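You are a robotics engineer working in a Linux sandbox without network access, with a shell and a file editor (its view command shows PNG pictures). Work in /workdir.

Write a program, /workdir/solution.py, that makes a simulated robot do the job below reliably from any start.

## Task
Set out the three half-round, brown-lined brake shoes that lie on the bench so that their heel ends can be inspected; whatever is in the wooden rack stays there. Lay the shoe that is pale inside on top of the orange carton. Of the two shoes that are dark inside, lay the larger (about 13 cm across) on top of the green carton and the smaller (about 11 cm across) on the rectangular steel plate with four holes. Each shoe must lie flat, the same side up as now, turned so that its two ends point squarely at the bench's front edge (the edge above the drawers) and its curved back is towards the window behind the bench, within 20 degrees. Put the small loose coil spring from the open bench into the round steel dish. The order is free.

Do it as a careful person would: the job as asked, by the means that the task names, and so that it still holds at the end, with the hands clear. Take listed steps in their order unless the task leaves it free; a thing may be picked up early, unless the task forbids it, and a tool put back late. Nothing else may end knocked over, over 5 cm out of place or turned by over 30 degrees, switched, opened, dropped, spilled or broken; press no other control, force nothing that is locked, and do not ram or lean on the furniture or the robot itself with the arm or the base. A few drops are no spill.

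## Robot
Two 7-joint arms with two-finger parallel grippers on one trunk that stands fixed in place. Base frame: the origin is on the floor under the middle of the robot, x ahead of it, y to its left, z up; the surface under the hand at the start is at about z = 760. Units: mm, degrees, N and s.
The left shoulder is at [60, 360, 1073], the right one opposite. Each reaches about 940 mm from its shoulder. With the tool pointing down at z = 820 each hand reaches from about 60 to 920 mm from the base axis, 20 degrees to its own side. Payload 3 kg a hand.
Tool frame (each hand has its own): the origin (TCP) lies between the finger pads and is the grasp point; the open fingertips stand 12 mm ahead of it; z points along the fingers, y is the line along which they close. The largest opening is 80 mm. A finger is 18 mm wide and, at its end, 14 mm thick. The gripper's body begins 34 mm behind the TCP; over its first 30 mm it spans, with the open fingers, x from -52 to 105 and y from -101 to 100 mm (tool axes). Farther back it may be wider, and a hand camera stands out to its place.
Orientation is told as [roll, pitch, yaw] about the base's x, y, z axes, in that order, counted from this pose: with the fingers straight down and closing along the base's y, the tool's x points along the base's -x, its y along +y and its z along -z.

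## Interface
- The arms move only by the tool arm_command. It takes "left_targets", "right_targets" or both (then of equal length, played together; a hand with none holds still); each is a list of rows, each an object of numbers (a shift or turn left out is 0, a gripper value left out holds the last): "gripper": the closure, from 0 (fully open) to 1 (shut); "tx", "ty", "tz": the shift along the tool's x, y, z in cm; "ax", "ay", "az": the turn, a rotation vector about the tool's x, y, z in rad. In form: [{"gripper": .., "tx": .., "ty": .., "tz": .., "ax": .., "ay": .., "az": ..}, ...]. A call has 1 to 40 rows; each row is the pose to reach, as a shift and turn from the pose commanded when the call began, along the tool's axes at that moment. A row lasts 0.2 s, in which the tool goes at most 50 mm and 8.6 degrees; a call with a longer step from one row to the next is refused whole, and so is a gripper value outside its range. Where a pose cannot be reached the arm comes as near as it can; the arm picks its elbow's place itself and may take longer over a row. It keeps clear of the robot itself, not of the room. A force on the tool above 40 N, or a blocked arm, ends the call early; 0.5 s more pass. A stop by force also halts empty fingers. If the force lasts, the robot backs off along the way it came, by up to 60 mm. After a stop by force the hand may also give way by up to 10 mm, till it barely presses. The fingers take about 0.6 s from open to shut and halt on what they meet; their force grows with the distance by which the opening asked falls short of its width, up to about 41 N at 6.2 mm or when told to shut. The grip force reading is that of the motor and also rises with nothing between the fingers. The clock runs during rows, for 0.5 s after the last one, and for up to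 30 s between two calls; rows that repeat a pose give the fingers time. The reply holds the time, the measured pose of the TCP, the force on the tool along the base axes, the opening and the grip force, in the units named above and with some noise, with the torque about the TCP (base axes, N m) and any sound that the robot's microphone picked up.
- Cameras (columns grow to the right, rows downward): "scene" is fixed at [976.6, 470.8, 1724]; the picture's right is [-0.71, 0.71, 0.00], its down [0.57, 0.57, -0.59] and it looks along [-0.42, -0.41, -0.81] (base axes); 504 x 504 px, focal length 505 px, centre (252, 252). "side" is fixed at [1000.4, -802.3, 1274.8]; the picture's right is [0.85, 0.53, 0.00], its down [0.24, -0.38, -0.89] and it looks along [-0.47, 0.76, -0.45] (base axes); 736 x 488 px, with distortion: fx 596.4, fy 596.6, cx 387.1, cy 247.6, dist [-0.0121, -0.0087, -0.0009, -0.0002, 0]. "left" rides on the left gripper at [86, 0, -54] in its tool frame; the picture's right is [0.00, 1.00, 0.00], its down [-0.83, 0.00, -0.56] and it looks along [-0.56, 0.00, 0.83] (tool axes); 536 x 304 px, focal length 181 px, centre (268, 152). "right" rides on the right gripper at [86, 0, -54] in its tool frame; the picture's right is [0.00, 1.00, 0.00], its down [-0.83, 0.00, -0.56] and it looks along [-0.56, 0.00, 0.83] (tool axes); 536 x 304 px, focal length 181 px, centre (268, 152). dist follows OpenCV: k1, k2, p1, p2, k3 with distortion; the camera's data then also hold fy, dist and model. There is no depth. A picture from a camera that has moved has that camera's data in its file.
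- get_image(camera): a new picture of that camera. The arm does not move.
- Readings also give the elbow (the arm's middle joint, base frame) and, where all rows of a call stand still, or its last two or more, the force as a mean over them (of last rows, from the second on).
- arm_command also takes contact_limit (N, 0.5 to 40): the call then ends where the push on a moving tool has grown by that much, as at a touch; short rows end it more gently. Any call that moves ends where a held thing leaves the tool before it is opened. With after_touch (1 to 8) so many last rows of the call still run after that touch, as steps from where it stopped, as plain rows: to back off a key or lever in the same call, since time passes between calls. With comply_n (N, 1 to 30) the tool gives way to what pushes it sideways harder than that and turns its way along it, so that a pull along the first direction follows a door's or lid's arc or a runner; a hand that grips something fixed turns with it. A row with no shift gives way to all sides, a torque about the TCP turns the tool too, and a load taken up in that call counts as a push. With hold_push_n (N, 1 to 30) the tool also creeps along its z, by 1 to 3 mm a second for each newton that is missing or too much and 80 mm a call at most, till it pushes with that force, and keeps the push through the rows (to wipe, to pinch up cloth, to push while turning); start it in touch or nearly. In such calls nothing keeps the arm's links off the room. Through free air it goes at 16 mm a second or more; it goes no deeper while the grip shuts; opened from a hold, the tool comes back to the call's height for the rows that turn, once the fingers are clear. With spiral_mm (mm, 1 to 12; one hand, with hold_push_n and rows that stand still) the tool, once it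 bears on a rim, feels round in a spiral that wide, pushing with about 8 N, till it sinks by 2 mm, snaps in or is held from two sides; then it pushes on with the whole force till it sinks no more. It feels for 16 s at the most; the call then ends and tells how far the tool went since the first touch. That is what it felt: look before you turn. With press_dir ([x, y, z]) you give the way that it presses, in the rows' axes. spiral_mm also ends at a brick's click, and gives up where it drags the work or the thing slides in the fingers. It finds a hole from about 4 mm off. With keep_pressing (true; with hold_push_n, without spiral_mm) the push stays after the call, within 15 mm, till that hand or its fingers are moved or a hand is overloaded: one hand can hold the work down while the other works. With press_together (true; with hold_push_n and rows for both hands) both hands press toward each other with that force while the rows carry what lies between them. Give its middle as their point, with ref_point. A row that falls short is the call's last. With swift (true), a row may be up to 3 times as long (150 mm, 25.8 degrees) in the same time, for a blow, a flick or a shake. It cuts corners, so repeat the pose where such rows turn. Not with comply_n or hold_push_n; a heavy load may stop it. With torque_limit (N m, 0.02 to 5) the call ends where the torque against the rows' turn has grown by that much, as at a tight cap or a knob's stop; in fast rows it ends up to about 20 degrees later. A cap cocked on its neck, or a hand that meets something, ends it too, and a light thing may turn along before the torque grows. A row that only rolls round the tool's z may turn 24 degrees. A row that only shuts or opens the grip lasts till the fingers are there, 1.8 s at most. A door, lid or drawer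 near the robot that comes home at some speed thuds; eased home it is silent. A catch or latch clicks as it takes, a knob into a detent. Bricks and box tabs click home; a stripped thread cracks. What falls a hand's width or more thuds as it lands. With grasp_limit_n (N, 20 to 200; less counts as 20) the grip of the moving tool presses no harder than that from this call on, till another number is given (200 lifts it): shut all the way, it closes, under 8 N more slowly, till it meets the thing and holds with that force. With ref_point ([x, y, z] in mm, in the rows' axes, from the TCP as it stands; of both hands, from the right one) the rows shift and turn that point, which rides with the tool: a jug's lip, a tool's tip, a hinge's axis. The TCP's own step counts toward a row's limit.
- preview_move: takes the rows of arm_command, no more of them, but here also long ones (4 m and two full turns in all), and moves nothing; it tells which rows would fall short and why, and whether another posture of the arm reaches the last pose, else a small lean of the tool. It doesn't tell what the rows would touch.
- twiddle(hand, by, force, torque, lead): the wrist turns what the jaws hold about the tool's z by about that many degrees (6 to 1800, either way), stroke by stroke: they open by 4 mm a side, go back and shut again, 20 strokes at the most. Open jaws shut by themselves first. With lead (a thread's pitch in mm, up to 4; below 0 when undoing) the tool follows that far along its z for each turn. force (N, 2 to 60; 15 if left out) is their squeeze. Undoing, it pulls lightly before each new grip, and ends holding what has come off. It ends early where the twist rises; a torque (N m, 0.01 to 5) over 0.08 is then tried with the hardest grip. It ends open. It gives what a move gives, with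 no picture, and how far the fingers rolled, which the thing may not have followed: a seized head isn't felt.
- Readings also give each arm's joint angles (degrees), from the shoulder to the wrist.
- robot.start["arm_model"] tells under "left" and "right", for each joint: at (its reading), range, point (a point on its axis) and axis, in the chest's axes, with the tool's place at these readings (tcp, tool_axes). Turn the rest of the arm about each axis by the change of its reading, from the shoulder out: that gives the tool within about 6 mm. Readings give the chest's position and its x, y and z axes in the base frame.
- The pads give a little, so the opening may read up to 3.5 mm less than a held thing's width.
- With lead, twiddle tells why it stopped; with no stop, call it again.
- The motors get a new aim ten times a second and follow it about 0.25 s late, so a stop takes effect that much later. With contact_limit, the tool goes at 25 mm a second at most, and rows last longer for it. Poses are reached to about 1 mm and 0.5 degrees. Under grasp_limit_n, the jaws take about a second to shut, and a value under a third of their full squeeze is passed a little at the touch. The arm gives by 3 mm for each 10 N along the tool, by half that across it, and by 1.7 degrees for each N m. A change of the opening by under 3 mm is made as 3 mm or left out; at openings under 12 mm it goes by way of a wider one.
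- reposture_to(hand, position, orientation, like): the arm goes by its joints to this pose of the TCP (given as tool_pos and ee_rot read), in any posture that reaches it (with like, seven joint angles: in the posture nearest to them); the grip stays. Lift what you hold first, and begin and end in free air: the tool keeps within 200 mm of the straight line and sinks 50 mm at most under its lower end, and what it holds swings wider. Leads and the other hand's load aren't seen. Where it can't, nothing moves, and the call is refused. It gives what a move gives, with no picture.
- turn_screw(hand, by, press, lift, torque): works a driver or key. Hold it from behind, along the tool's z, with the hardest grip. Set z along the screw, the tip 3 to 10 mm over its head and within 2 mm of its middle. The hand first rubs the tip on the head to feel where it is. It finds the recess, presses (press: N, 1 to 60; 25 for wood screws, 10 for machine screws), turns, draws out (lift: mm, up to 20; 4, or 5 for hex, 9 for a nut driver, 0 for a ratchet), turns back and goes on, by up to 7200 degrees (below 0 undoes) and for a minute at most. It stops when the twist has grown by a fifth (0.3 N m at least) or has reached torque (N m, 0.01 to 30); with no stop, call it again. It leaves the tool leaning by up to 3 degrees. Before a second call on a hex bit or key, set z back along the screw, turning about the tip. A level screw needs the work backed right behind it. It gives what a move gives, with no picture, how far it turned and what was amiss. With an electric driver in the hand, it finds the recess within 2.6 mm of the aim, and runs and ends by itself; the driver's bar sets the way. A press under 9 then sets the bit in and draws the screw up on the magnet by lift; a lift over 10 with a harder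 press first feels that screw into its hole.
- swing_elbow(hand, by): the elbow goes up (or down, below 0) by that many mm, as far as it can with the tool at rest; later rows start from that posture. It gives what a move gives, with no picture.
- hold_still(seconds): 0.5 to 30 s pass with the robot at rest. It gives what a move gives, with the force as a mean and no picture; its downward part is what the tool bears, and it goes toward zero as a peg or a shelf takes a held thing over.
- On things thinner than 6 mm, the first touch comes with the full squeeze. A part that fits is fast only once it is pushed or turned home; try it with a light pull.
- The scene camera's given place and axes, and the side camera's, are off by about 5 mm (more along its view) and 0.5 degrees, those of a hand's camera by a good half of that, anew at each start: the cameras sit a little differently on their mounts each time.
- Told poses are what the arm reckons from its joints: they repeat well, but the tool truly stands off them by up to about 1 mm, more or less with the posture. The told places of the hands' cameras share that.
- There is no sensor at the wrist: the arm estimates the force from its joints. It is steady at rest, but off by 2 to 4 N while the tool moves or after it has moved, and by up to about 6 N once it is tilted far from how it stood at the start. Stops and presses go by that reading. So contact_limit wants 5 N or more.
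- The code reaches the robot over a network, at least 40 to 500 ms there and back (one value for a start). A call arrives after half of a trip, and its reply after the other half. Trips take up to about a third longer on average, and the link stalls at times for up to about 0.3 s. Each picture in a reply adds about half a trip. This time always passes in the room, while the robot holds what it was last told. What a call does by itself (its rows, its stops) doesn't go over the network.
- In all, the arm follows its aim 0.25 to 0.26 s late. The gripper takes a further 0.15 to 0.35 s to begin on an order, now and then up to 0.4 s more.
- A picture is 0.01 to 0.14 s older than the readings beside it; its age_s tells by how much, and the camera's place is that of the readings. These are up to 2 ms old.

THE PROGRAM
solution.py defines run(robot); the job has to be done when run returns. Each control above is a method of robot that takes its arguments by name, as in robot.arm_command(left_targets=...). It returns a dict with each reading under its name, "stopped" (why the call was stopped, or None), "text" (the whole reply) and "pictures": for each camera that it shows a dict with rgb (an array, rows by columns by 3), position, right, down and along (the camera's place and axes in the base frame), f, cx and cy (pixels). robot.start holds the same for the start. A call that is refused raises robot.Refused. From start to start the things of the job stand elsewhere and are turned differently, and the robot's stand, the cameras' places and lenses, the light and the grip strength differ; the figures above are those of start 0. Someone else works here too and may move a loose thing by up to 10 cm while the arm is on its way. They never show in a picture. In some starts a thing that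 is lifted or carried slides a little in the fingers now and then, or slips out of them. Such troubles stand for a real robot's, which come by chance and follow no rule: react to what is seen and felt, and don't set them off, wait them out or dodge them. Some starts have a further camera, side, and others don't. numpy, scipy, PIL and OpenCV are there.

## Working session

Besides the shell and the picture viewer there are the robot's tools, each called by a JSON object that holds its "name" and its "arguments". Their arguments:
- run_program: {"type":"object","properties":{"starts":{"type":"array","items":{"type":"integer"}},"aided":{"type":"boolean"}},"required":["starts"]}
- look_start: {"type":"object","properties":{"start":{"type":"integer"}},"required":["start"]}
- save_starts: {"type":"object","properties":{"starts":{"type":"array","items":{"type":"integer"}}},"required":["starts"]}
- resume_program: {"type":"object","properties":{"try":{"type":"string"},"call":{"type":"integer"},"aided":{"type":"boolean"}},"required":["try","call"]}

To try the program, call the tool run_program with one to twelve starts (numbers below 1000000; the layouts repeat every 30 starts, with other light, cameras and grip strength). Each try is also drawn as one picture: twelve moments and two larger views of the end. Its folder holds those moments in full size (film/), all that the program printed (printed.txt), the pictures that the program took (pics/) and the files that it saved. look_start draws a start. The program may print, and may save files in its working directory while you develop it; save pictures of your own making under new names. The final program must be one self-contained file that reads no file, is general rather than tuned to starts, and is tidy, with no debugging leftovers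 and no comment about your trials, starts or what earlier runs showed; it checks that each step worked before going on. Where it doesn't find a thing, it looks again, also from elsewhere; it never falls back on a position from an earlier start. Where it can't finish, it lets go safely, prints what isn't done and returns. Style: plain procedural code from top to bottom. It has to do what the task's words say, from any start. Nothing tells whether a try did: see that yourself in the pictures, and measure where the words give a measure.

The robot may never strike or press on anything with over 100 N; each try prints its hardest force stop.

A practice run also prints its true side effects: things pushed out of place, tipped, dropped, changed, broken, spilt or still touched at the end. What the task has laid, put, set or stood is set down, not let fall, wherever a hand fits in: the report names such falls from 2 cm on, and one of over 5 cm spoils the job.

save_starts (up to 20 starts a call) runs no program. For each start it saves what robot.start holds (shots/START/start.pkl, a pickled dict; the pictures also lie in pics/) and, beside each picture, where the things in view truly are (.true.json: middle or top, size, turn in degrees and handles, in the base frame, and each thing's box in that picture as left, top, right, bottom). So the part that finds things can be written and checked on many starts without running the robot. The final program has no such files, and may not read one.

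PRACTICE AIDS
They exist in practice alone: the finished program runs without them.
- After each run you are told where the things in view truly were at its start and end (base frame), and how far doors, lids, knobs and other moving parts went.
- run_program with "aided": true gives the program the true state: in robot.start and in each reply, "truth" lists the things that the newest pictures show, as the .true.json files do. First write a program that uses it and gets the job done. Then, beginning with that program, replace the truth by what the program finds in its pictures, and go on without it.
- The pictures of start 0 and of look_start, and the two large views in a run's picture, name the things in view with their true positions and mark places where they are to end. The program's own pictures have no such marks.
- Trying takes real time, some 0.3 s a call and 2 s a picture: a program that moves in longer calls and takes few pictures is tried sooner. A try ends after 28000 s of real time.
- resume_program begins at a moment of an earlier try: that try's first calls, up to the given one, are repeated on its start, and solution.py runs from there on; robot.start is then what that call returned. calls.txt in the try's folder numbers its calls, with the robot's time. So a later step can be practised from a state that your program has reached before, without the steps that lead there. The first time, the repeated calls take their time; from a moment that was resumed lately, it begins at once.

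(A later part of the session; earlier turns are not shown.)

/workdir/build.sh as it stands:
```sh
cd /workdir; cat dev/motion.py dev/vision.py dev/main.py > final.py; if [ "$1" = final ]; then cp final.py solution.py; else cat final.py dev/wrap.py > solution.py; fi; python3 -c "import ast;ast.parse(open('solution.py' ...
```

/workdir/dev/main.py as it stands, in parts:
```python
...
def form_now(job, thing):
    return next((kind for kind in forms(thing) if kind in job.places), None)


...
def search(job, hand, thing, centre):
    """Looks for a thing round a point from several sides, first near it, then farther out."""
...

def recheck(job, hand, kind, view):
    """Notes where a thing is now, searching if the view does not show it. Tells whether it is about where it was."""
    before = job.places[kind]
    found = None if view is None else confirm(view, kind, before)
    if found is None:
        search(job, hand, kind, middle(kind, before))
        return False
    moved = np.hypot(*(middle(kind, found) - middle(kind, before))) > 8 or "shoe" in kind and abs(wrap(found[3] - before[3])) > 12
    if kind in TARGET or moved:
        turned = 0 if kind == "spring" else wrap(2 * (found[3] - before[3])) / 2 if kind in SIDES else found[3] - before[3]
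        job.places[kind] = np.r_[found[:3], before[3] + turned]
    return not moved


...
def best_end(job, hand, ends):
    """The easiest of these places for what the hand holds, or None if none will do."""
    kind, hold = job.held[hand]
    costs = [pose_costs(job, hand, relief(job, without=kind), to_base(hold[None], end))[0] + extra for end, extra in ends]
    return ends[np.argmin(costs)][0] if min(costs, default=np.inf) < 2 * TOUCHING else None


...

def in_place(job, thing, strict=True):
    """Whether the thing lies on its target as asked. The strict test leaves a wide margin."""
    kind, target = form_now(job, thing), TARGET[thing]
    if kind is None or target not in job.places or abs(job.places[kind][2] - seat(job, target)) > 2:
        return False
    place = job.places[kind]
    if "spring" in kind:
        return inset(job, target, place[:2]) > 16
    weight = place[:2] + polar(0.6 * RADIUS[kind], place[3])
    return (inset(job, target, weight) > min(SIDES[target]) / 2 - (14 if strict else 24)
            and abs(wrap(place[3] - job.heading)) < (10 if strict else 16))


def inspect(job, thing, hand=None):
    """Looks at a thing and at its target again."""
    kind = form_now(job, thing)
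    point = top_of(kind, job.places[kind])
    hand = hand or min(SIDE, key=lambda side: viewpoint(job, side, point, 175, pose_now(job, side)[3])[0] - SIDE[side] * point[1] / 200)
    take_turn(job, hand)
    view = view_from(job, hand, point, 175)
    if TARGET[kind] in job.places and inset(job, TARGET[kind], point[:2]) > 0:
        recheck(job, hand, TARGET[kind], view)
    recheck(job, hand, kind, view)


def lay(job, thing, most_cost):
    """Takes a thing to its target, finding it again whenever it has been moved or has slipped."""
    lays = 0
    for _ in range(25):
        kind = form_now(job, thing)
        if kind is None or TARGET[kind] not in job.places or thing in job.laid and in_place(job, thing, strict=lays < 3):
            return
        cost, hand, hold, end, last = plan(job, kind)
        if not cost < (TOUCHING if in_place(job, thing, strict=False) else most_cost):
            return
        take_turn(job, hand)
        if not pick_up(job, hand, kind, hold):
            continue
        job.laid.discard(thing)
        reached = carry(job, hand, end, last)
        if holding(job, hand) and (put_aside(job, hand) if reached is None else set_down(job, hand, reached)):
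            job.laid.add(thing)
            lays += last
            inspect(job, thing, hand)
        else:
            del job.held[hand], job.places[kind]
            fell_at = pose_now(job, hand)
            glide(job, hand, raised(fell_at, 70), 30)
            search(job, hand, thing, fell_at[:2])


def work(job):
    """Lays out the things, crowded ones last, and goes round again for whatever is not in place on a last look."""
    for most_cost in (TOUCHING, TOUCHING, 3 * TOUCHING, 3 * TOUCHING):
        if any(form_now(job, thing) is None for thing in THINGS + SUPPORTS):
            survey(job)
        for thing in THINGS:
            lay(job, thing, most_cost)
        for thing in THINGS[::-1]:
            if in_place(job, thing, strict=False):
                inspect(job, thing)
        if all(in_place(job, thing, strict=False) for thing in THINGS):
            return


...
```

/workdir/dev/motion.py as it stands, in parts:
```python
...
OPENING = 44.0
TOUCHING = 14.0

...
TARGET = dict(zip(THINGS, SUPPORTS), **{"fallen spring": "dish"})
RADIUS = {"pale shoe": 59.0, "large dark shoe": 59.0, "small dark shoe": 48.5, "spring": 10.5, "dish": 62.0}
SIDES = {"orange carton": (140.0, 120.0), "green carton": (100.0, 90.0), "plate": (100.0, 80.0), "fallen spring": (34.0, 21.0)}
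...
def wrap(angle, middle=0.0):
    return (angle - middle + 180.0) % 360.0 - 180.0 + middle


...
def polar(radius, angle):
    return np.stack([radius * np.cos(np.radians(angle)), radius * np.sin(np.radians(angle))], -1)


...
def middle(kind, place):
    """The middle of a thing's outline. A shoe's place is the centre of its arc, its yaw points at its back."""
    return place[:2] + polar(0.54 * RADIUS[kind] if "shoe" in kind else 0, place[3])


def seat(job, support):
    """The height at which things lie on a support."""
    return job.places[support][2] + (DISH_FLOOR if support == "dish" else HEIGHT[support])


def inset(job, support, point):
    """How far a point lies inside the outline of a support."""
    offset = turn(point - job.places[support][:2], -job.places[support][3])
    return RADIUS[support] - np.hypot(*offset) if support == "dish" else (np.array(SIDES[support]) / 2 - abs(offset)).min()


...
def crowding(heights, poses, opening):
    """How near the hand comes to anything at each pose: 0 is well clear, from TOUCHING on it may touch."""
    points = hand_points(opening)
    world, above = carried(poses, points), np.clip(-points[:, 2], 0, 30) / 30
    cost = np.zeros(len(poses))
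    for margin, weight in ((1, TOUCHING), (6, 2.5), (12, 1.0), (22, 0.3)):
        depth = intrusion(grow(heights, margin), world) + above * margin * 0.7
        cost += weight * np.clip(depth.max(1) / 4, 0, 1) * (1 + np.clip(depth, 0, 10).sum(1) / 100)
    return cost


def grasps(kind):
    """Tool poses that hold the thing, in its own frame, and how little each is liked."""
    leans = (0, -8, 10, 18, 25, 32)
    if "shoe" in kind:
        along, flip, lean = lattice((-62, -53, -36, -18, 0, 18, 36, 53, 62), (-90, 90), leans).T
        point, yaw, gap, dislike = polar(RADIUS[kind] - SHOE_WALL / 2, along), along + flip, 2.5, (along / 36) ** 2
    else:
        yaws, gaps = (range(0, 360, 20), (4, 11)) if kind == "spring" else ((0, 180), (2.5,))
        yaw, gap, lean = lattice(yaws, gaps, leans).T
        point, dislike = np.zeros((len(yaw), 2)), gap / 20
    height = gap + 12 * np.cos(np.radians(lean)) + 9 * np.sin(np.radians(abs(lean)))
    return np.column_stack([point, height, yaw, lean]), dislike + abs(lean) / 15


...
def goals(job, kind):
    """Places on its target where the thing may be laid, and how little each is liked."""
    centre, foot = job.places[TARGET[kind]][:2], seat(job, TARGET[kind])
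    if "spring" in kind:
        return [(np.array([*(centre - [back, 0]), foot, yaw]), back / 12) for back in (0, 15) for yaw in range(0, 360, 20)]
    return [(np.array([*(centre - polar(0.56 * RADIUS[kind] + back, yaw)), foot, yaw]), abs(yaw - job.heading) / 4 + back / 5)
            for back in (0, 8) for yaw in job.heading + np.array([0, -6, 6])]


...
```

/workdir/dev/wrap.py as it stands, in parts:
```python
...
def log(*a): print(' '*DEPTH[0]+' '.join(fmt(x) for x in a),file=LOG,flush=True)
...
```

{"name": "run_program", "arguments": {"starts": [0], "aided": true}}

```text
start 0: the program ran to its end; ended at 383 s after 214 calls; force stops 0; side effects: none; picture: runs/007_start0/film.png
truly, at the start (base frame, mm): large aluminium brake shoe middle [533.0, 230.0, 772.0], turned 119.0 degrees; brake shoes carton middle [478.0, -219.0, 795.0], turned 117.0 degrees; oily iron brake shoe middle [525.0, -7.0, 772.0], turned -71.0 degrees; piston kit carton middle [652.0, -413.0, 805.0], turned 110.0 degrees; small iron brake shoe middle [536.0, 469.0, 772.0], turned -69.0 degrees; sump plate middle [909.0, 167.0, 764.0], turned -178.0 degrees; clutch spring middle [663.0, 74.0, 777.0], turned 171.0 degrees; steel parts dish middle [720.0, 290.0, 773.0], turned -90.0 degrees; thrust plate middle [700.0, -190.0, 763.0], turned -90.0 degrees; drive sprocket middle [720.0, -70.0, 764.0], turned -90.0 degrees; piston middle [740.0, 30.0, 782.0], turned -90.0 degrees; grease tin middle [890.0, -310.0, 780.0], turned -90.0 degrees; short black screwdriver middle [819.0, 414.0, 771.0], turned 21.0 degrees
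truly, at the end (base frame, mm): large aluminium brake shoe middle [477.0, -221.0, 842.0], turned -91.0 degrees; brake shoes carton middle [478.0, -219.0, 795.0], turned 117.0 degrees; oily iron brake shoe middle [651.0, -409.0, 862.0], turned -87.0 degrees; piston kit carton middle [652.0, -413.0, 805.0], turned 110.0 degrees; small iron brake shoe middle [898.0, 169.0, 780.0], turned -95.0 degrees; sump plate middle [909.0, 167.0, 764.0], turned -178.0 degrees; clutch spring middle [719.0, 292.0, 781.0], turned 172.0 degrees; steel parts dish middle [720.0, 290.0, 773.0], turned -90.0 degrees; alternator pulley middle [397.0, 866.0, 878.0], turned to -0.0 degrees (shut 0.0, open 360.0); alternator middle [408.0, 870.0, 812.0], turned -68.0 degrees; dark oily rag middle [736.0, 497.0, 770.0], its own corners [[699.0, 543.0, 769.0], [712.0, 454.0, 760.0], [821.0, 444.0, 760.0], [801.0, 538.0, 760.0]], 56% lying open
truly, parts that move: alternator pulley turns from 0 (shut) to 360 (open) degrees: -0 at the start, -0 to -0 on the way, -0 at the end; degreaser spray bottle trigger turns from 0 (shut) to 20 (open) degrees: -0 at the start, -0 to -0 on the way, -0 at the end; carton flap turns from 0 (shut) to 150 (open) degrees: -0 at the start, -0 to -0 on the way, -0 at the end
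```

```bash
cd /workdir; cut -c1-190 runs/007_start0/log.txt
```

```text
> survey n 0
 identify dish True [719 290 760 0.0] score (0.43 0.21) err [-0.8 0.0 0.0 0.0] tilt 0.00
 identify green carton True [653 -413 760 111] score (0.50 0.24) err [0.8 -0.2 0.0 0.0] tilt 0.00
 identify orange carton True [478 -220 760 118] score (0.59 0.27) err [0.4 -0.6 0.0 0.0] tilt 0.00
 identify plate True [909 166 760 2.5] score (0.72 0.23) err [-0.2 -1.0 0.0 0.0] tilt 0.00
 identify spring True [664 72 760 0.0] score (0.36 0.20) err [0.8 -2.0 0.0 0.0] tilt 0.00
 identify large dark shoe True [561 244 760 -151] score (0.65 0.60) err [65 262 0.0 -170] tilt 0.00
 identify pale shoe True [496 -18.0 760 20] score (0.65 0.60) err [-64 -263 0.0 172] tilt 0.00
 identify small dark shoe True [513 460 760 22] score (0.57 0.44) err [0.6 -0.3 0.0 1.0] tilt 0.00
< survey [-1.2 1.3 -3.2 0.3 0.0 -0.0] [-0.1 -1.0 1.2 0.1 -0.1 -0.1] 0.10 [561 244 760 -151] [560 245 760 -151 0.0]
> lay spring 14.00 n 119
 < plan (1.42 left [0.0 0.0 23 340 0.0] [719 290 764 0.0] True)
 > pick_up left spring [0.0 0.0 23 340 0.0] n 119
  recheck spring True [663 73 760 0.0] score (0.35) err [-0.4 -1.2 0.0 0.0] tilt 0.00
  recheck spring True [663 73 760 0.0] score (0.52) err [-0.4 -1.2 0.0 0.0] tilt 0.00
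 < pick_up True t 194.50 gap 19.90 (spring [-0.1 0.3 23 -19.8 0.2]) [662 73 783 -19.8 0.2] [-8.3 54 39 96 -44 47 30]
 > carry left [719 290 764 0.0] True n 126
  recheck dish True [719 290 760 0.0] score (0.45) err [-0.8 0.0 0.0 0.0] tilt 0.00
 < carry [719 290 764 0.0] t 199.30 gap 19.90 (spring [-0.1 0.3 23 -19.8 0.2]) [720 289 826 -19.8 0.2] [-29 48 40 98 -40 49 9.3]
  release at -0.10 gap 19.90 STOPPED
 < set_down True t 208.00 gap 43.90  [719 291 831 -19.8 0.2] [-29 47 40 99 -38 49 8.5]
 > inspect spring left n 133
  recheck dish True [719 290 760 0.0] score (0.49) err [-0.8 0.0 0.0 0.0] tilt 0.00
  recheck spring True [719 291 764 0.0] score (0.41) err [0.0 -1.2 0.0 0.0] tilt 0.00
> lay large dark shoe 14.00 n 135
 < plan (0.00 right [48 0.0 14.5 90 0.0] [620 -413 850 0.1] True)
 > pick_up right large dark shoe [48 0.0 14.5 90 0.0] n 136
  recheck large dark shoe True [497 -17.2 760 20.0] score (0.56) err [1.4 0.0 0.0 1.0] tilt 0.00
  recheck large dark shoe True [497 -18.0 760 17.0] score (0.52) err [1.4 -0.8 0.0 -2.0] tilt 0.00
 < pick_up True t 226.80 gap 22.00 (large dark shoe [47 1.6 14.7 93 -0.1]) [543 -4.2 775 107 -0.1] [8.4 41 27 113 -33 34 -49]
 > carry right [620 -413 850 0.1] True n 144
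  recheck green carton True [653 -413 760 111] score (0.42) err [0.8 -0.2 0.0 0.0] tilt 0.00
 < carry [620 -413 850 0.1] t 234.30 gap 21.90 (large dark shoe [47 1.6 14.7 93 -0.1]) [666 -412 904 93 -0.0] [-30 25 27 114 -15.6 44 -88]
  release at -0.30 gap 21.90 STOPPED
 < set_down True t 243.00 gap 43.90  [668 -411 909 93 -0.4] [-32 25 28 113 -15.9 46 -88]
 > inspect large dark shoe right n 151
  recheck green carton True [653 -413 760 111] score (0.44) err [0.8 -0.2 0.0 0.0] tilt 0.00
  recheck large dark shoe True [620 -412 850 4.5] score (0.55) err [0.1 -1.0 0.0 1.5] tilt 0.00
> lay pale shoe 14.00 n 153
 < plan (0.25 right [46 15.0 14.5 -72 0.0] [445 -220 830 0.1] True)
 > pick_up right pale shoe [46 15.0 14.5 -72 0.0] n 153
  recheck pale shoe True [562 246 760 -151] score (0.70) err [1.2 0.8 0.0 0.0] tilt 0.00
  recheck pale shoe True [562 245 760 -150] score (0.62) err [2.0 0.0 0.0 1.5] tilt 0.00
 < pick_up True t 259.00 gap 22.30 (pale shoe [46 14.5 14.7 286 -0.0]) [530 209 775 139 -0.0] [28 63 32 74 -36 54 -71]
 > carry right [445 -220 830 0.1] True n 161
  recheck orange carton True [478 -220 760 118] score (0.45) err [0.4 -0.6 0.0 0.0] tilt 0.00
 < carry [445 -220 830 0.1] t 268.60 gap 22.20 (pale shoe [46 14.5 14.7 286 -0.0]) [492 -205 883 -74 0.0] [11.8 4.6 7.8 145 -1.3 30 94]
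  release at -0.40 gap 22.20 STOPPED
 < set_down True t 277.20 gap 44.10  [491 -205 889 -74 -0.1] [12.0 3.6 7.7 146 -1.1 31 94]
 > inspect pale shoe right n 168
  recheck orange carton True [478 -220 760 118] score (0.62) err [0.4 -0.6 0.0 0.0] tilt 0.00
  recheck pale shoe True [446 -220 830 -0.5] score (0.68) err [0.5 0.8 0.0 0.5] tilt 0.00
> lay small dark shoe 14.00 n 170
 < plan (14.47 left [17.8 -34 17.4 -152 32] [874 170 768 -5.9] True)
> inspect pale shoe n 170
 recheck orange carton True [478 -220 760 118] score (0.62) err [0.4 -0.6 0.0 0.0] tilt 0.00
 recheck pale shoe True [446 -219 830 2.5] score (0.68) err [0.5 1.6 0.0 3.5] tilt 0.00
> inspect large dark shoe n 172
 recheck green carton True [653 -413 760 111] score (0.48) err [0.8 -0.2 0.0 0.0] tilt 0.00
 recheck large dark shoe True [620 -409 850 6.0] score (0.60) err [0.1 1.4 0.0 3.0] tilt 0.00
> inspect spring n 174
 recheck dish True [719 290 760 0.0] score (0.46) err [-0.8 0.0 0.0 0.0] tilt 0.00
 recheck spring True [719 290 764 0.0] score (0.41) err [0.0 -2.2 0.0 0.0] tilt 0.00
> lay spring 14.00 n 177
> lay large dark shoe 14.00 n 177
> lay pale shoe 14.00 n 177
> lay small dark shoe 14.00 n 177
 < plan (14.47 left [17.8 -34 17.4 -152 32] [874 170 768 -5.9] True)
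> inspect pale shoe n 177
 recheck orange carton True [478 -220 760 118] score (0.61) err [0.4 -0.6 0.0 0.0] tilt 0.00
 recheck pale shoe True [446 -220 830 1.5] score (0.64) err [0.5 0.8 0.0 2.5] tilt 0.00
> inspect large dark shoe n 180
 recheck green carton True [653 -413 760 111] score (0.33) err [0.8 -0.2 0.0 0.0] tilt 0.00
 recheck large dark shoe True [619 -411 850 6.0] score (0.52) err [-0.7 -0.2 0.0 3.0] tilt 0.00
> inspect spring n 182
 recheck dish True [719 290 760 0.0] score (0.49) err [-0.8 0.0 0.0 0.0] tilt 0.00
 recheck spring True [719 290 764 0.0] score (0.45) err [0.0 -2.2 0.0 0.0] tilt 0.00
> lay spring 42.00 n 185
> lay large dark shoe 42.00 n 185
> lay pale shoe 42.00 n 185
> lay small dark shoe 42.00 n 185
 < plan (14.47 left [17.8 -34 17.4 -152 32] [874 170 768 -5.9] True)
 > pick_up left small dark shoe [17.8 -34 17.4 -152 32] n 185
  recheck small dark shoe True [514 460 760 20.0] score (0.68) err [1.4 0.5 0.0 -1.0] tilt 0.00
  recheck small dark shoe True [514 460 760 24] score (0.62) err [1.4 0.5 0.0 2.5] tilt 0.00
 < pick_up True t 331.60 gap 20.80 (small dark shoe [21 -31 17.3 -145 32]) [543 438 777 -128 32] [-64 41 54 138 -112 48 -49]
 > carry left [874 170 768 -5.9] True n 193
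  recheck plate True [909 166 760 2.5] score (0.53) err [-0.2 -1.0 0.0 0.0] tilt 0.00
 < carry [874 170 768 -5.9] t 339.00 gap 20.80 (small dark shoe [21 -31 17.3 -145 32]) [890 135 824 -151 32] [-1.1 84 56 41 -92 61 -104]
  release at 0.10 gap 20.80 STOPPED
 < set_down True t 347.30 gap 43.80  [891 137 830 -151 32] [-1.3 83 54 42 -90 61 -104]
 > inspect small dark shoe left n 200
  recheck plate True [909 166 760 2.5] score (0.65) err [-0.2 -1.0 0.0 0.0] tilt 0.00
  recheck small dark shoe True [874 170 768 -3.5] score (0.57) err [1.2 -0.8 0.0 1.5] tilt 0.00
> inspect small dark shoe n 202
 recheck plate True [909 166 760 2.5] score (0.65) err [-0.2 -1.0 0.0 0.0] tilt 0.00
 recheck small dark shoe True [874 170 768 -8.0] score (0.59) err [1.2 -0.8 0.0 -3.0] tilt 0.00
> inspect pale shoe n 204
  CALL 206 reposture_to {'hand': 'left', 'position': [420.0, 520.0, 1060.0], 'orientation': [0, 0, 0], 'like': [-23.980089333664882, -26.30308663994553, 0.0, 147.13019275715138, 0.0025999782
 recheck orange carton True [478 -220 760 118] score (0.62) err [0.4 -0.6 0.0 0.0] tilt 0.00
 recheck pale shoe True [446 -220 830 1.5] score (0.66) err [0.5 0.8 0.0 2.5] tilt 0.00
> inspect large dark shoe n 208
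 recheck green carton True [653 -413 760 111] score (0.31) err [0.8 -0.2 0.0 0.0] tilt 0.00
 recheck large dark shoe True [619 -410 850 6.0] score (0.52) err [-0.7 0.6 0.0 3.0] tilt 0.00
> inspect spring n 210
 recheck dish True [719 290 760 0.0] score (0.46) err [-0.8 0.0 0.0 0.0] tilt 0.00
 recheck spring True [719 290 764 0.0] score (0.42) err [-0.2 -2.2 0.0 0.0] tilt 0.00
END 382.60 cpu 98.30 (pale shoe [446 -220 830 -1.0 0.0]) (orange carton [478 -219 760 117 0.0]) (large dark shoe [620 -411 850 3.0 0.0]) (green carton [652 -413 760 110 0.0]) (small dark sho
```

```bash
cd /workdir/dev; cat > ed.py <<'E'
def edit(f,*pairs):
    s=open('/workdir/dev/'+f).read()
    for p in pairs:
        if len(p)==2:
            assert s.count(p[0])==1,(s.count(p[0]),p[0]); s=s.replace(*p)
        else:
            i=s.index(p[0]); j=s.index(p[1],i) if p[1] else len(s); s=s[:i]+p[2]+s[j:]
    open('/workdir/dev/'+f,'w').write(s)
E
python3 - <<'E'
from ed import edit
edit('motion.py',('TOUCHING = 14.0','TOUCHING = 30.0'),('((1, TOUCHING), (6, 2.5)','((1, 2 * TOUCHING), (6, 3.0)'),
('leans = (0, -8, 10, 18, 25, 32)','leans = (0, -8, 10, 18, 25, 32, 40)'),
('''abs(yaw - job.heading) / 4 + back / 5)
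            for back in (0, 8) for yaw in job.heading + np.array([0, -6, 6])]''','''((yaw - job.heading) / 5) ** 2 + (back / 6) ** 2)
            for back in (0, 7, 13) for yaw in job.heading + np.array([0, -5, 5, -10, 10])]'''))
edit('main.py',('def in_place','def inspect','''def in_place(job, thing):
    """Whether the thing lies on its target as asked, with a margin."""
    kind, target = form_now(job, thing), TARGET[thing]
    if kind is None or target not in job.places or abs(job.places[kind][2] - seat(job, target)) > 2:
        return False
    place = job.places[kind]
    if "spring" in kind:
        return inset(job, target, place[:2]) > 16
    weight = place[:2] + polar(0.6 * RADIUS[kind], place[3])
    return inset(job, target, weight) > min(SIDES[target]) / 2 - 22 and abs(wrap(place[3] - job.heading)) < 15


'''),
('thing in job.laid and in_place(job, thing, strict=lays < 3)','thing in job.laid and in_place(job, thing)'),
('''            job.laid.add(thing)
            lays += last
            inspect(job, thing, hand)
''','''            lays += last
            inspect(job, thing, hand)
            if reached is not None and (lays > 2 or "spring" in kind or alike(kind, job.places.get(kind), reached)):
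                job.laid.add(thing)
'''),
('''    moved = np.hypot(*(middle(kind, found) - middle(kind, before))) > 8 or "shoe" in kind and abs(wrap(found[3] - before[3])) > 12
''','''    moved = not alike(kind, found, before)
'''),
('def recheck','''def alike(kind, place, other):
    """Whether two places of a thing are much the same."""
    return (place is not None and np.hypot(*(middle(kind, place) - middle(kind, other))) < 8
            and ("shoe" not in kind or abs(wrap(place[3] - other[3])) < 9))


def recheck'''))
s=open('main.py').read().replace(', strict=False','').replace('< 2 * TOUCHING else None','< TOUCHING else None').replace('(TOUCHING, TOUCHING, 3 * TOUCHING, 3 * TOUCHING)','(TOUCHING, TOUCHING, 4 * TOUCHING, 4 * TOUCHING)'); open('main.py','w').write(s)
E
cat > sum.py <<'E'
import sys,re,glob,numpy as np
T={'pale shoe':'orange carton','large dark shoe':'green carton','small dark shoe':'plate','spring':'dish'}; R={'pale shoe':59,'large dark shoe':59,'small dark shoe':48.5}
v='-v' in sys.argv
for f in sorted(glob.glob(f'/workdir/runs/{sys.argv[1]}_start*/log.txt'),key=lambda f:int(re.findall(r'start(\d+)',f)[0])):
    L=open(f).read().splitlines(); txt='\n'.join(L); end=[l for l in L if l.startswith('END')]; out=[]
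    if end:
        P={k:np.array(x.split(),float) for k,x in re.findall(r'\(([a-z ]+) \[([^\]]*)\]\)',end[0])}
        for k,t in T.items():
            if k in P and t in P:
                p=P[k]; c=p[:2]+R.get(k,0)*.56*np.array([np.cos(np.radians(p[3])),np.sin(np.radians(p[3]))])
                out.append(f"{np.hypot(*(c-P[t][:2])):.0f}mm"+(f"/{p[3]:.0f}d" if k in R else '')+(f" TILT{p[4]:.0f}" if p[4]>3 else ''))
    print(re.findall(r'start(\d+)',f)[0],end[0].split()[1] if end else 'NOEND',*out,'| picks',txt.count('< pick_up True'),'nopick',txt.count('< pick_up False'),'slips',txt.count('held thing left'),'search',txt.count('> search'),'failed',txt.count('< search False'),'surveys',txt.count('> survey'),'repost',txt.count('reposture'),'maxcost',max([float(x) for x in re.findall(r'plan \((\S+)',txt)]+[0]),open(f.replace('log','printed')).read().strip()[:200])
    for l in L:
        e=re.search(r'recheck.* True .*err \[([^\]]*)\]',l); r=re.search(r'release at (\S+)',l)
        if ('STOP ' in l and 'held thing' not in l) or 'SHORT' in l or 'Traceback' in l or 'Error' in l or 'NO CONTACT' in l or 'put_aside' in l or (r and abs(float(r[1]))>3) or (e and (abs(np.array(e[1].split(),float))>[5,5,3,9]).any()) or v and re.search('STOP |recheck.*False|search',l): print('   ',l.strip()[:175])
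E
bash /workdir/build.sh
```

```text
1034 solution.py
```

{"name": "run_program", "arguments": {"starts": [1,2,6,7,9,11], "aided": true}}

```text
start 1: the program ran to its end; ended at 309 s after 219 calls; force stops 0; side effects: none; picture: runs/008_start1/film.png
truly, at the start (base frame, mm): large aluminium brake shoe middle [459.0, 61.0, 772.0], turned 4.0 degrees; brake shoes carton middle [440.0, -382.0, 795.0], turned -12.0 degrees; oily iron brake shoe middle [448.0, -138.0, 772.0], turned -154.0 degrees; piston kit carton middle [609.0, -365.0, 805.0], turned -175.0 degrees; small iron brake shoe middle [465.0, 280.0, 772.0], turned 50.0 degrees; sump plate middle [804.0, 171.0, 764.0], turned 69.0 degrees; clutch spring middle [345.0, 115.0, 777.0], turned -5.0 degrees; steel parts dish middle [629.0, 162.0, 773.0], turned -100.0 degrees; thrust plate middle [600.0, -240.0, 763.0], turned -90.0 degrees; short black screwdriver middle [719.0, 364.0, 771.0], turned 21.0 degrees; drive sprocket middle [620.0, -120.0, 764.0], turned -90.0 degrees; dark oily rag middle [636.0, 447.0, 770.0], its own corners [[599.0, 493.0, 769.0], [611.0, 404.0, 760.0], [721.0, 394.0, 760.0], [701.0, 488.0, 760.0]], 56% lying open; piston middle [640.0, -20.0, 782.0], turned -90.0 degrees; long red screwdriver middle [865.0, 402.0, 770.0], turned 41.0 degrees; gasket crumb middle [745.0, 398.0, 760.0], turned -90.0 degrees; carton flap middle [778.0, 512.0, 784.0], turned to -0.0 degrees (shut 0.0, open 150.0)
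truly, at the end (base frame, mm): large aluminium brake shoe middle [437.0, -379.0, 842.0], turned -85.0 degrees; brake shoes carton middle [440.0, -382.0, 795.0], turned -12.0 degrees; oily iron brake shoe middle [606.0, -361.0, 862.0], turned -85.0 degrees; piston kit carton middle [609.0, -365.0, 805.0], turned -175.0 degrees; small iron brake shoe middle [803.0, 174.0, 780.0], turned -85.0 degrees; sump plate middle [804.0, 171.0, 764.0], turned 69.0 degrees; clutch spring middle [630.0, 163.0, 781.0], turned -3.0 degrees; steel parts dish middle [629.0, 162.0, 773.0], turned -100.0 degrees; dark oily rag middle [636.0, 447.0, 770.0], its own corners [[599.0, 493.0, 769.0], [611.0, 404.0, 760.0], [721.0, 394.0, 760.0], [701.0, 488.0, 760.0]], 56% lying open; alternator pulley middle [297.0, 816.0, 878.0], turned to -0.0 degrees (shut 0.0, open 360.0); alternator middle [308.0, 820.0, 812.0], turned -68.0 degrees; crumpled oily paper middle [682.0, 639.0, 769.0], its own corners [[659.0, 661.0, 783.0], [660.0, 620.0, 769.0], [702.0, 616.0, 762.0], [702.0, 663.0, 760.0]], 59% lying open; degreaser spray bottle trigger middle [812.0, -635.0, 985.0], turned to -0.0 degrees (shut 0.0, open 20.0); short black screwdriver middle [719.0, 364.0, 771.0], turned 21.0 degrees; motorcycle battery middle [623.0, 799.0, 814.0], turned -29.0 degrees; degreaser spray bottle middle [800.0, -600.0, 895.0], turned 110.0 degrees
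truly, parts that move: carton flap turns from 0 (shut) to 150 (open) degrees: -0 at the start, -0 to -0 on the way, -0 at the end; alternator pulley turns from 0 (shut) to 360 (open) degrees: -0 at the start, -0 to -0 on the way, -0 at the end; degreaser spray bottle trigger turns from 0 (shut) to 20 (open) degrees: -0 at the start, -0 to -0 on the way, -0 at the end

start 2: the program ran to its end; ended at 1116 s after 685 calls; force stops 0; side effects: none; picture: runs/008_start2/film.png
truly, at the start (base frame, mm): large aluminium brake shoe middle [404.0, 97.0, 772.0], turned 151.0 degrees; brake shoes carton middle [385.0, -322.0, 795.0], turned -75.0 degrees; oily iron brake shoe middle [456.0, -125.0, 772.0], turned -103.0 degrees; piston kit carton middle [601.0, -384.0, 805.0], turned 46.0 degrees; small iron brake shoe middle [434.0, 257.0, 772.0], turned 50.0 degrees; sump plate middle [791.0, 148.0, 764.0], turned -10.0 degrees; clutch spring middle [397.0, 3.0, 777.0], turned -76.0 degrees; steel parts dish middle [601.0, 170.0, 773.0], turned 7.0 degrees; thrust plate middle [600.0, -240.0, 763.0], turned -90.0 degrees; short black screwdriver middle [719.0, 364.0, 771.0], turned 21.0 degrees; grease tin middle [790.0, -360.0, 780.0], turned -90.0 degrees; drive sprocket middle [620.0, -120.0, 764.0], turned -90.0 degrees; dark oily rag middle [636.0, 447.0, 770.0], its own corners [[599.0, 493.0, 769.0], [611.0, 404.0, 760.0], [721.0, 395.0, 760.0], [701.0, 488.0, 760.0]], 56% lying open; long red screwdriver middle [865.0, 402.0, 770.0], turned 41.0 degrees; gasket crumb middle [745.0, 398.0, 760.0], turned -90.0 degrees; piston middle [640.0, -20.0, 782.0], turned -90.0 degrees
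truly, at the end (base frame, mm): large aluminium brake shoe middle [383.0, -324.0, 842.0], turned -94.0 degrees; brake shoes carton middle [385.0, -322.0, 795.0], turned -75.0 degrees; oily iron brake shoe middle [598.0, -380.0, 862.0], turned -85.0 degrees; piston kit carton middle [601.0, -384.0, 805.0], turned 46.0 degrees; small iron brake shoe middle [787.0, 146.0, 780.0], turned -95.0 degrees; sump plate middle [791.0, 148.0, 764.0], turned -10.0 degrees; clutch spring middle [599.0, 172.0, 781.0], turned -62.0 degrees; steel parts dish middle [601.0, 170.0, 773.0], turned 7.0 degrees; alternator pulley middle [297.0, 816.0, 878.0], turned to -0.0 degrees (shut 0.0, open 360.0); dark oily rag middle [636.0, 447.0, 770.0], its own corners [[599.0, 493.0, 769.0], [611.0, 404.0, 760.0], [721.0, 395.0, 760.0], [701.0, 488.0, 760.0]], 56% lying open; alternator middle [308.0, 820.0, 812.0], turned -68.0 degrees; crumpled oily paper middle [682.0, 639.0, 769.0], its own corners [[659.0, 662.0, 783.0], [659.0, 620.0, 769.0], [702.0, 616.0, 762.0], [702.0, 663.0, 760.0]], 59% lying open; degreaser spray bottle trigger middle [813.0, -634.0, 985.0], turned to -0.0 degrees (shut 0.0, open 20.0); short black screwdriver middle [719.0, 364.0, 771.0], turned 21.0 degrees; motorcycle battery middle [623.0, 799.0, 814.0], turned -29.0 degrees; degreaser spray bottle middle [800.0, -600.0, 895.0], turned 110.0 degrees
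truly, parts that move: alternator pulley turns from 0 (shut) to 360 (open) degrees: -0 at the start, -0 to -0 on the way, -0 at the end; degreaser spray bottle trigger turns from 0 (shut) to 20 (open) degrees: -0 at the start, -0 to -0 on the way, -0 at the end; carton flap turns from 0 (shut) to 150 (open) degrees: -0 at the start, -0 to -0 on the way, -0 at the end; vice jaw slides from 0 (shut) to 80 (open) mm: -0 at the start, -0 to -0 on the way, -0 at the end

start 6: the program ran to its end; ended at 411 s after 228 calls; force stops 0; side effects: none; picture: runs/008_start6/film.png
truly, at the start (base frame, mm): large aluminium brake shoe middle [458.0, 177.0, 772.0], turned 103.0 degrees; brake shoes carton middle [634.0, -334.0, 795.0], turned 95.0 degrees; oily iron brake shoe middle [475.0, 31.0, 772.0], turned -1.0 degrees; piston kit carton middle [572.0, -529.0, 805.0], turned -56.0 degrees; small iron brake shoe middle [490.0, 343.0, 772.0], turned 85.0 degrees; sump plate middle [705.0, 134.0, 764.0], turned -173.0 degrees; clutch spring middle [504.0, 443.0, 777.0], turned 124.0 degrees; steel parts dish middle [889.0, 216.0, 773.0], turned -3.0 degrees; thrust plate middle [650.0, -190.0, 763.0], turned -90.0 degrees; drive sprocket middle [670.0, -70.0, 764.0], turned -90.0 degrees; piston middle [690.0, 30.0, 782.0], turned -90.0 degrees; short black screwdriver middle [769.0, 414.0, 771.0], turned 21.0 degrees; dark oily rag middle [686.0, 497.0, 770.0], its own corners [[649.0, 543.0, 769.0], [662.0, 454.0, 760.0], [771.0, 444.0, 760.0], [751.0, 538.0, 760.0]], 56% lying open; grease tin middle [840.0, -310.0, 780.0], turned -90.0 degrees; gasket crumb middle [795.0, 448.0, 760.0], turned -90.0 degrees; long red screwdriver middle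 [915.0, 452.0, 770.0], turned 41.0 degrees
truly, at the end (base frame, mm): large aluminium brake shoe middle [629.0, -337.0, 842.0], turned -92.0 degrees; brake shoes carton middle [634.0, -334.0, 795.0], turned 95.0 degrees; oily iron brake shoe middle [569.0, -532.0, 862.0], turned -94.0 degrees; piston kit carton middle [573.0, -529.0, 805.0], turned -56.0 degrees; small iron brake shoe middle [703.0, 137.0, 780.0], turned -86.0 degrees; sump plate middle [705.0, 134.0, 764.0], turned -173.0 degrees; clutch spring middle [887.0, 216.0, 781.0], turned -137.0 degrees; steel parts dish middle [889.0, 216.0, 773.0], turned -3.0 degrees; dark oily rag middle [686.0, 497.0, 770.0], its own corners [[649.0, 543.0, 769.0], [662.0, 454.0, 760.0], [771.0, 444.0, 760.0], [751.0, 538.0, 760.0]], 56% lying open; alternator pulley middle [347.0, 866.0, 878.0], turned to -0.0 degrees (shut 0.0, open 360.0); alternator middle [358.0, 870.0, 812.0], turned -68.0 degrees; short black screwdriver middle [769.0, 414.0, 771.0], turned 21.0 degrees
truly, parts that move: degreaser spray bottle trigger turns from 0 (shut) to 20 (open) degrees: -0 at the start, -0 to -0 on the way, -0 at the end; carton flap turns from 0 (shut) to 150 (open) degrees: -0 at the start, -0 to -0 on the way, -0 at the end; alternator pulley turns from 0 (shut) to 360 (open) degrees: -0 at the start, -0 to -0 on the way, -0 at the end

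start 7: the program ran to its end; ended at 891 s after 582 calls; force stops 0; side effects: parts dish was pushed out of place; short driver was pushed out of place; dark rag was pushed out of place; picture: runs/008_start7/film.png
truly, at the start (base frame, mm): large aluminium brake shoe middle [626.0, 209.0, 772.0], turned -141.0 degrees; brake shoes carton middle [533.0, -376.0, 795.0], turned 148.0 degrees; oily iron brake shoe middle [608.0, 66.0, 772.0], turned -50.0 degrees; piston kit carton middle [818.0, -320.0, 805.0], turned 95.0 degrees; small iron brake shoe middle [591.0, 434.0, 772.0], turned 110.0 degrees; sump plate middle [814.0, 184.0, 764.0], turned 31.0 degrees; clutch spring middle [471.0, 375.0, 777.0], turned -9.0 degrees; steel parts dish middle [779.0, 335.0, 773.0], turned 85.0 degrees; thrust plate middle [750.0, -140.0, 763.0], turned -90.0 degrees; drive sprocket middle [770.0, -20.0, 764.0], turned -90.0 degrees; piston middle [790.0, 80.0, 782.0], turned -90.0 degrees
truly, at the end (base frame, mm): large aluminium brake shoe middle [531.0, -380.0, 842.0], turned -94.0 degrees; brake shoes carton middle [533.0, -376.0, 795.0], turned 148.0 degrees; oily iron brake shoe middle [816.0, -327.0, 862.0], turned -99.0 degrees; piston kit carton middle [818.0, -320.0, 805.0], turned 95.0 degrees; small iron brake shoe middle [811.0, 185.0, 780.0], turned -99.0 degrees; sump plate middle [814.0, 184.0, 764.0], turned 31.0 degrees; clutch spring middle [616.0, 558.0, 770.0], turned -70.0 degrees; steel parts dish middle [591.0, 626.0, 773.0], turned -134.0 degrees
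truly, parts that move: degreaser spray bottle trigger turns from 0 (shut) to 20 (open) degrees: -0 at the start, -0 to -0 on the way, -0 at the end; carton flap turns from 0 (shut) to 150 (open) degrees: -0 at the start, -0 to -0 on the way, -0 at the end; alternator pulley turns from 0 (shut) to 360 (open) degrees: -0 at the start, -0 to -0 on the way, -0 at the end; left cupboard door turns from 0 (shut) to 100 (open) degrees: 0 at the start, 0 to 0 on the way, 0 at the end
Not done: the spring is not laid out on the dish.

start 9: the program ran to its end; ended at 454 s after 234 calls; force stops 0; side effects: none; picture: runs/008_start9/film.png
truly, at the start (base frame, mm): large aluminium brake shoe middle [609.0, 182.0, 772.0], turned -11.0 degrees; brake shoes carton middle [589.0, -368.0, 795.0], turned -70.0 degrees; oily iron brake shoe middle [607.0, -96.0, 772.0], turned 59.0 degrees; piston kit carton middle [819.0, -402.0, 805.0], turned 61.0 degrees; small iron brake shoe middle [580.0, 416.0, 772.0], turned 98.0 degrees; sump plate middle [568.0, 78.0, 764.0], turned -176.0 degrees; clutch spring middle [857.0, 198.0, 777.0], turned -95.0 degrees; steel parts dish middle [764.0, 96.0, 773.0], turned -10.0 degrees; short black screwdriver middle [869.0, 364.0, 771.0], turned 21.0 degrees; thrust plate middle [750.0, -240.0, 763.0], turned -90.0 degrees; dark oily rag middle [786.0, 447.0, 770.0], its own corners [[749.0, 493.0, 769.0], [761.0, 404.0, 760.0], [871.0, 394.0, 760.0], [851.0, 488.0, 760.0]], 56% lying open; drive sprocket middle [770.0, -120.0, 764.0], turned -90.0 degrees; long red screwdriver middle [1015.0, 402.0, 770.0], turned 41.0 degrees; piston middle [790.0, -20.0, 782.0], turned -90.0 degrees
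truly, at the end (base frame, mm): large aluminium brake shoe middle [587.0, -365.0, 842.0], turned -87.0 degrees; brake shoes carton middle [589.0, -368.0, 795.0], turned -70.0 degrees; oily iron brake shoe middle [818.0, -406.0, 862.0], turned -95.0 degrees; piston kit carton middle [819.0, -402.0, 805.0], turned 61.0 degrees; small iron brake shoe middle [565.0, 77.0, 780.0], turned -95.0 degrees; sump plate middle [568.0, 78.0, 764.0], turned -176.0 degrees; clutch spring middle [764.0, 99.0, 781.0], turned -133.0 degrees; steel parts dish middle [764.0, 96.0, 773.0], turned -10.0 degrees; alternator pulley middle [447.0, 816.0, 878.0], turned to -0.0 degrees (shut 0.0, open 360.0); alternator middle [458.0, 820.0, 812.0], turned -68.0 degrees
truly, parts that move: alternator pulley turns from 0 (shut) to 360 (open) degrees: -0 at the start, -0 to -0 on the way, -0 at the end; degreaser spray bottle trigger turns from 0 (shut) to 20 (open) degrees: -0 at the start, -0 to -0 on the way, -0 at the end; carton flap turns from 0 (shut) to 150 (open) degrees: -0 at the start, -0 to -0 on the way, -0 at the end

start 11: the program ran to its end; ended at 296 s after 201 calls; force stops 0; side effects: none; picture: runs/008_start11/film.png
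truly, at the start (base frame, mm): large aluminium brake shoe middle [553.0, 146.0, 772.0], turned 60.0 degrees; brake shoes carton middle [550.0, -212.0, 795.0], turned 171.0 degrees; oily iron brake shoe middle [581.0, -63.0, 772.0], turned -35.0 degrees; piston kit carton middle [600.0, -438.0, 805.0], turned 79.0 degrees; small iron brake shoe middle [600.0, 454.0, 772.0], turned -35.0 degrees; sump plate middle [671.0, 138.0, 764.0], turned 85.0 degrees; clutch spring middle [565.0, 266.0, 777.0], turned -22.0 degrees; steel parts dish middle [770.0, 290.0, 773.0], turned -90.0 degrees; thrust plate middle [750.0, -190.0, 763.0], turned -90.0 degrees; drive sprocket middle [770.0, -70.0, 764.0], turned -90.0 degrees; piston middle [790.0, 30.0, 782.0], turned -90.0 degrees; grease tin middle [940.0, -310.0, 780.0], turned -90.0 degrees
truly, at the end (base frame, mm): large aluminium brake shoe middle [547.0, -217.0, 842.0], turned -93.0 degrees; brake shoes carton middle [550.0, -212.0, 795.0], turned 171.0 degrees; oily iron brake shoe middle [597.0, -433.0, 862.0], turned -85.0 degrees; piston kit carton middle [600.0, -438.0, 805.0], turned 79.0 degrees; small iron brake shoe middle [667.0, 136.0, 780.0], turned -93.0 degrees; sump plate middle [671.0, 138.0, 764.0], turned 85.0 degrees; clutch spring middle [770.0, 291.0, 781.0], turned -22.0 degrees; steel parts dish middle [770.0, 290.0, 773.0], turned -90.0 degrees
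truly, parts that move: degreaser spray bottle trigger turns from 0 (shut) to 20 (open) degrees: -0 at the start, -0 to -0 on the way, -0 at the end; carton flap turns from 0 (shut) to 150 (open) degrees: -0 at the start, -0 to -0 on the way, -0 at the end
```

```bash
cd /workdir; python3 dev/sum.py 008
```

```text
1 309.40 3mm/5d 4mm/5d 4mm/5d 1mm | picks 5 nopick 0 slips 1 search 1 failed 0 surveys 1 repost 0 maxcost 1.56 
2 1115.60 2mm/-4d 4mm/5d 3mm/-5d 3mm | picks 5 nopick 1 slips 1 search 5 failed 3 surveys 4 repost 4 maxcost 2.27 
6 410.40 4mm/-2d 4mm/-4d 3mm/4d 2mm | picks 5 nopick 0 slips 0 search 1 failed 0 surveys 1 repost 1 maxcost 2.87 
7 891.30 4mm/-4d 7mm/-9d 1mm/-9d 72mm TILT90 | picks 7 nopick 0 slips 2 search 5 failed 3 surveys 3 repost 3 maxcost 77.42 Not done: the spring is not laid out on the dish.
    recheck large dark shoe True [584 46 760 50] score (0.55) err [0.0 0.1 0.0 10.5] tilt 0.00
    recheck fallen spring True [672 363 760 75] score (0.34) err [2.4 2.2 4.0 0.0] tilt 90.00
    recheck fallen spring True [670 369 760 82] score (0.31) err [0.4 8.2 4.0 0.0] tilt 90.00
    < put_aside True
    recheck fallen spring True [587 386 760 -139] score (0.25) err [-5.2 -7.0 4.0 0.0] tilt 90.00
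    recheck fallen spring True [596 390 760 34] score (0.41) err [4.0 -2.8 4.0 0.0] tilt 90.00
    recheck fallen spring True [596 390 760 30] score (0.28) err [4.0 -2.8 4.0 0.0] tilt 90.00
    < put_aside True
9 453.60 3mm/3d 4mm/-5d 2mm/-5d 3mm | picks 5 nopick 1 slips 0 search 1 failed 0 surveys 1 repost 1 maxcost 2.33 
11 295.60 5mm/-3d 5mm/5d 3mm/-3d 1mm | picks 4 nopick 0 slips 0 search 0 failed 0 surveys 1 repost 0 maxcost 3.37 
```

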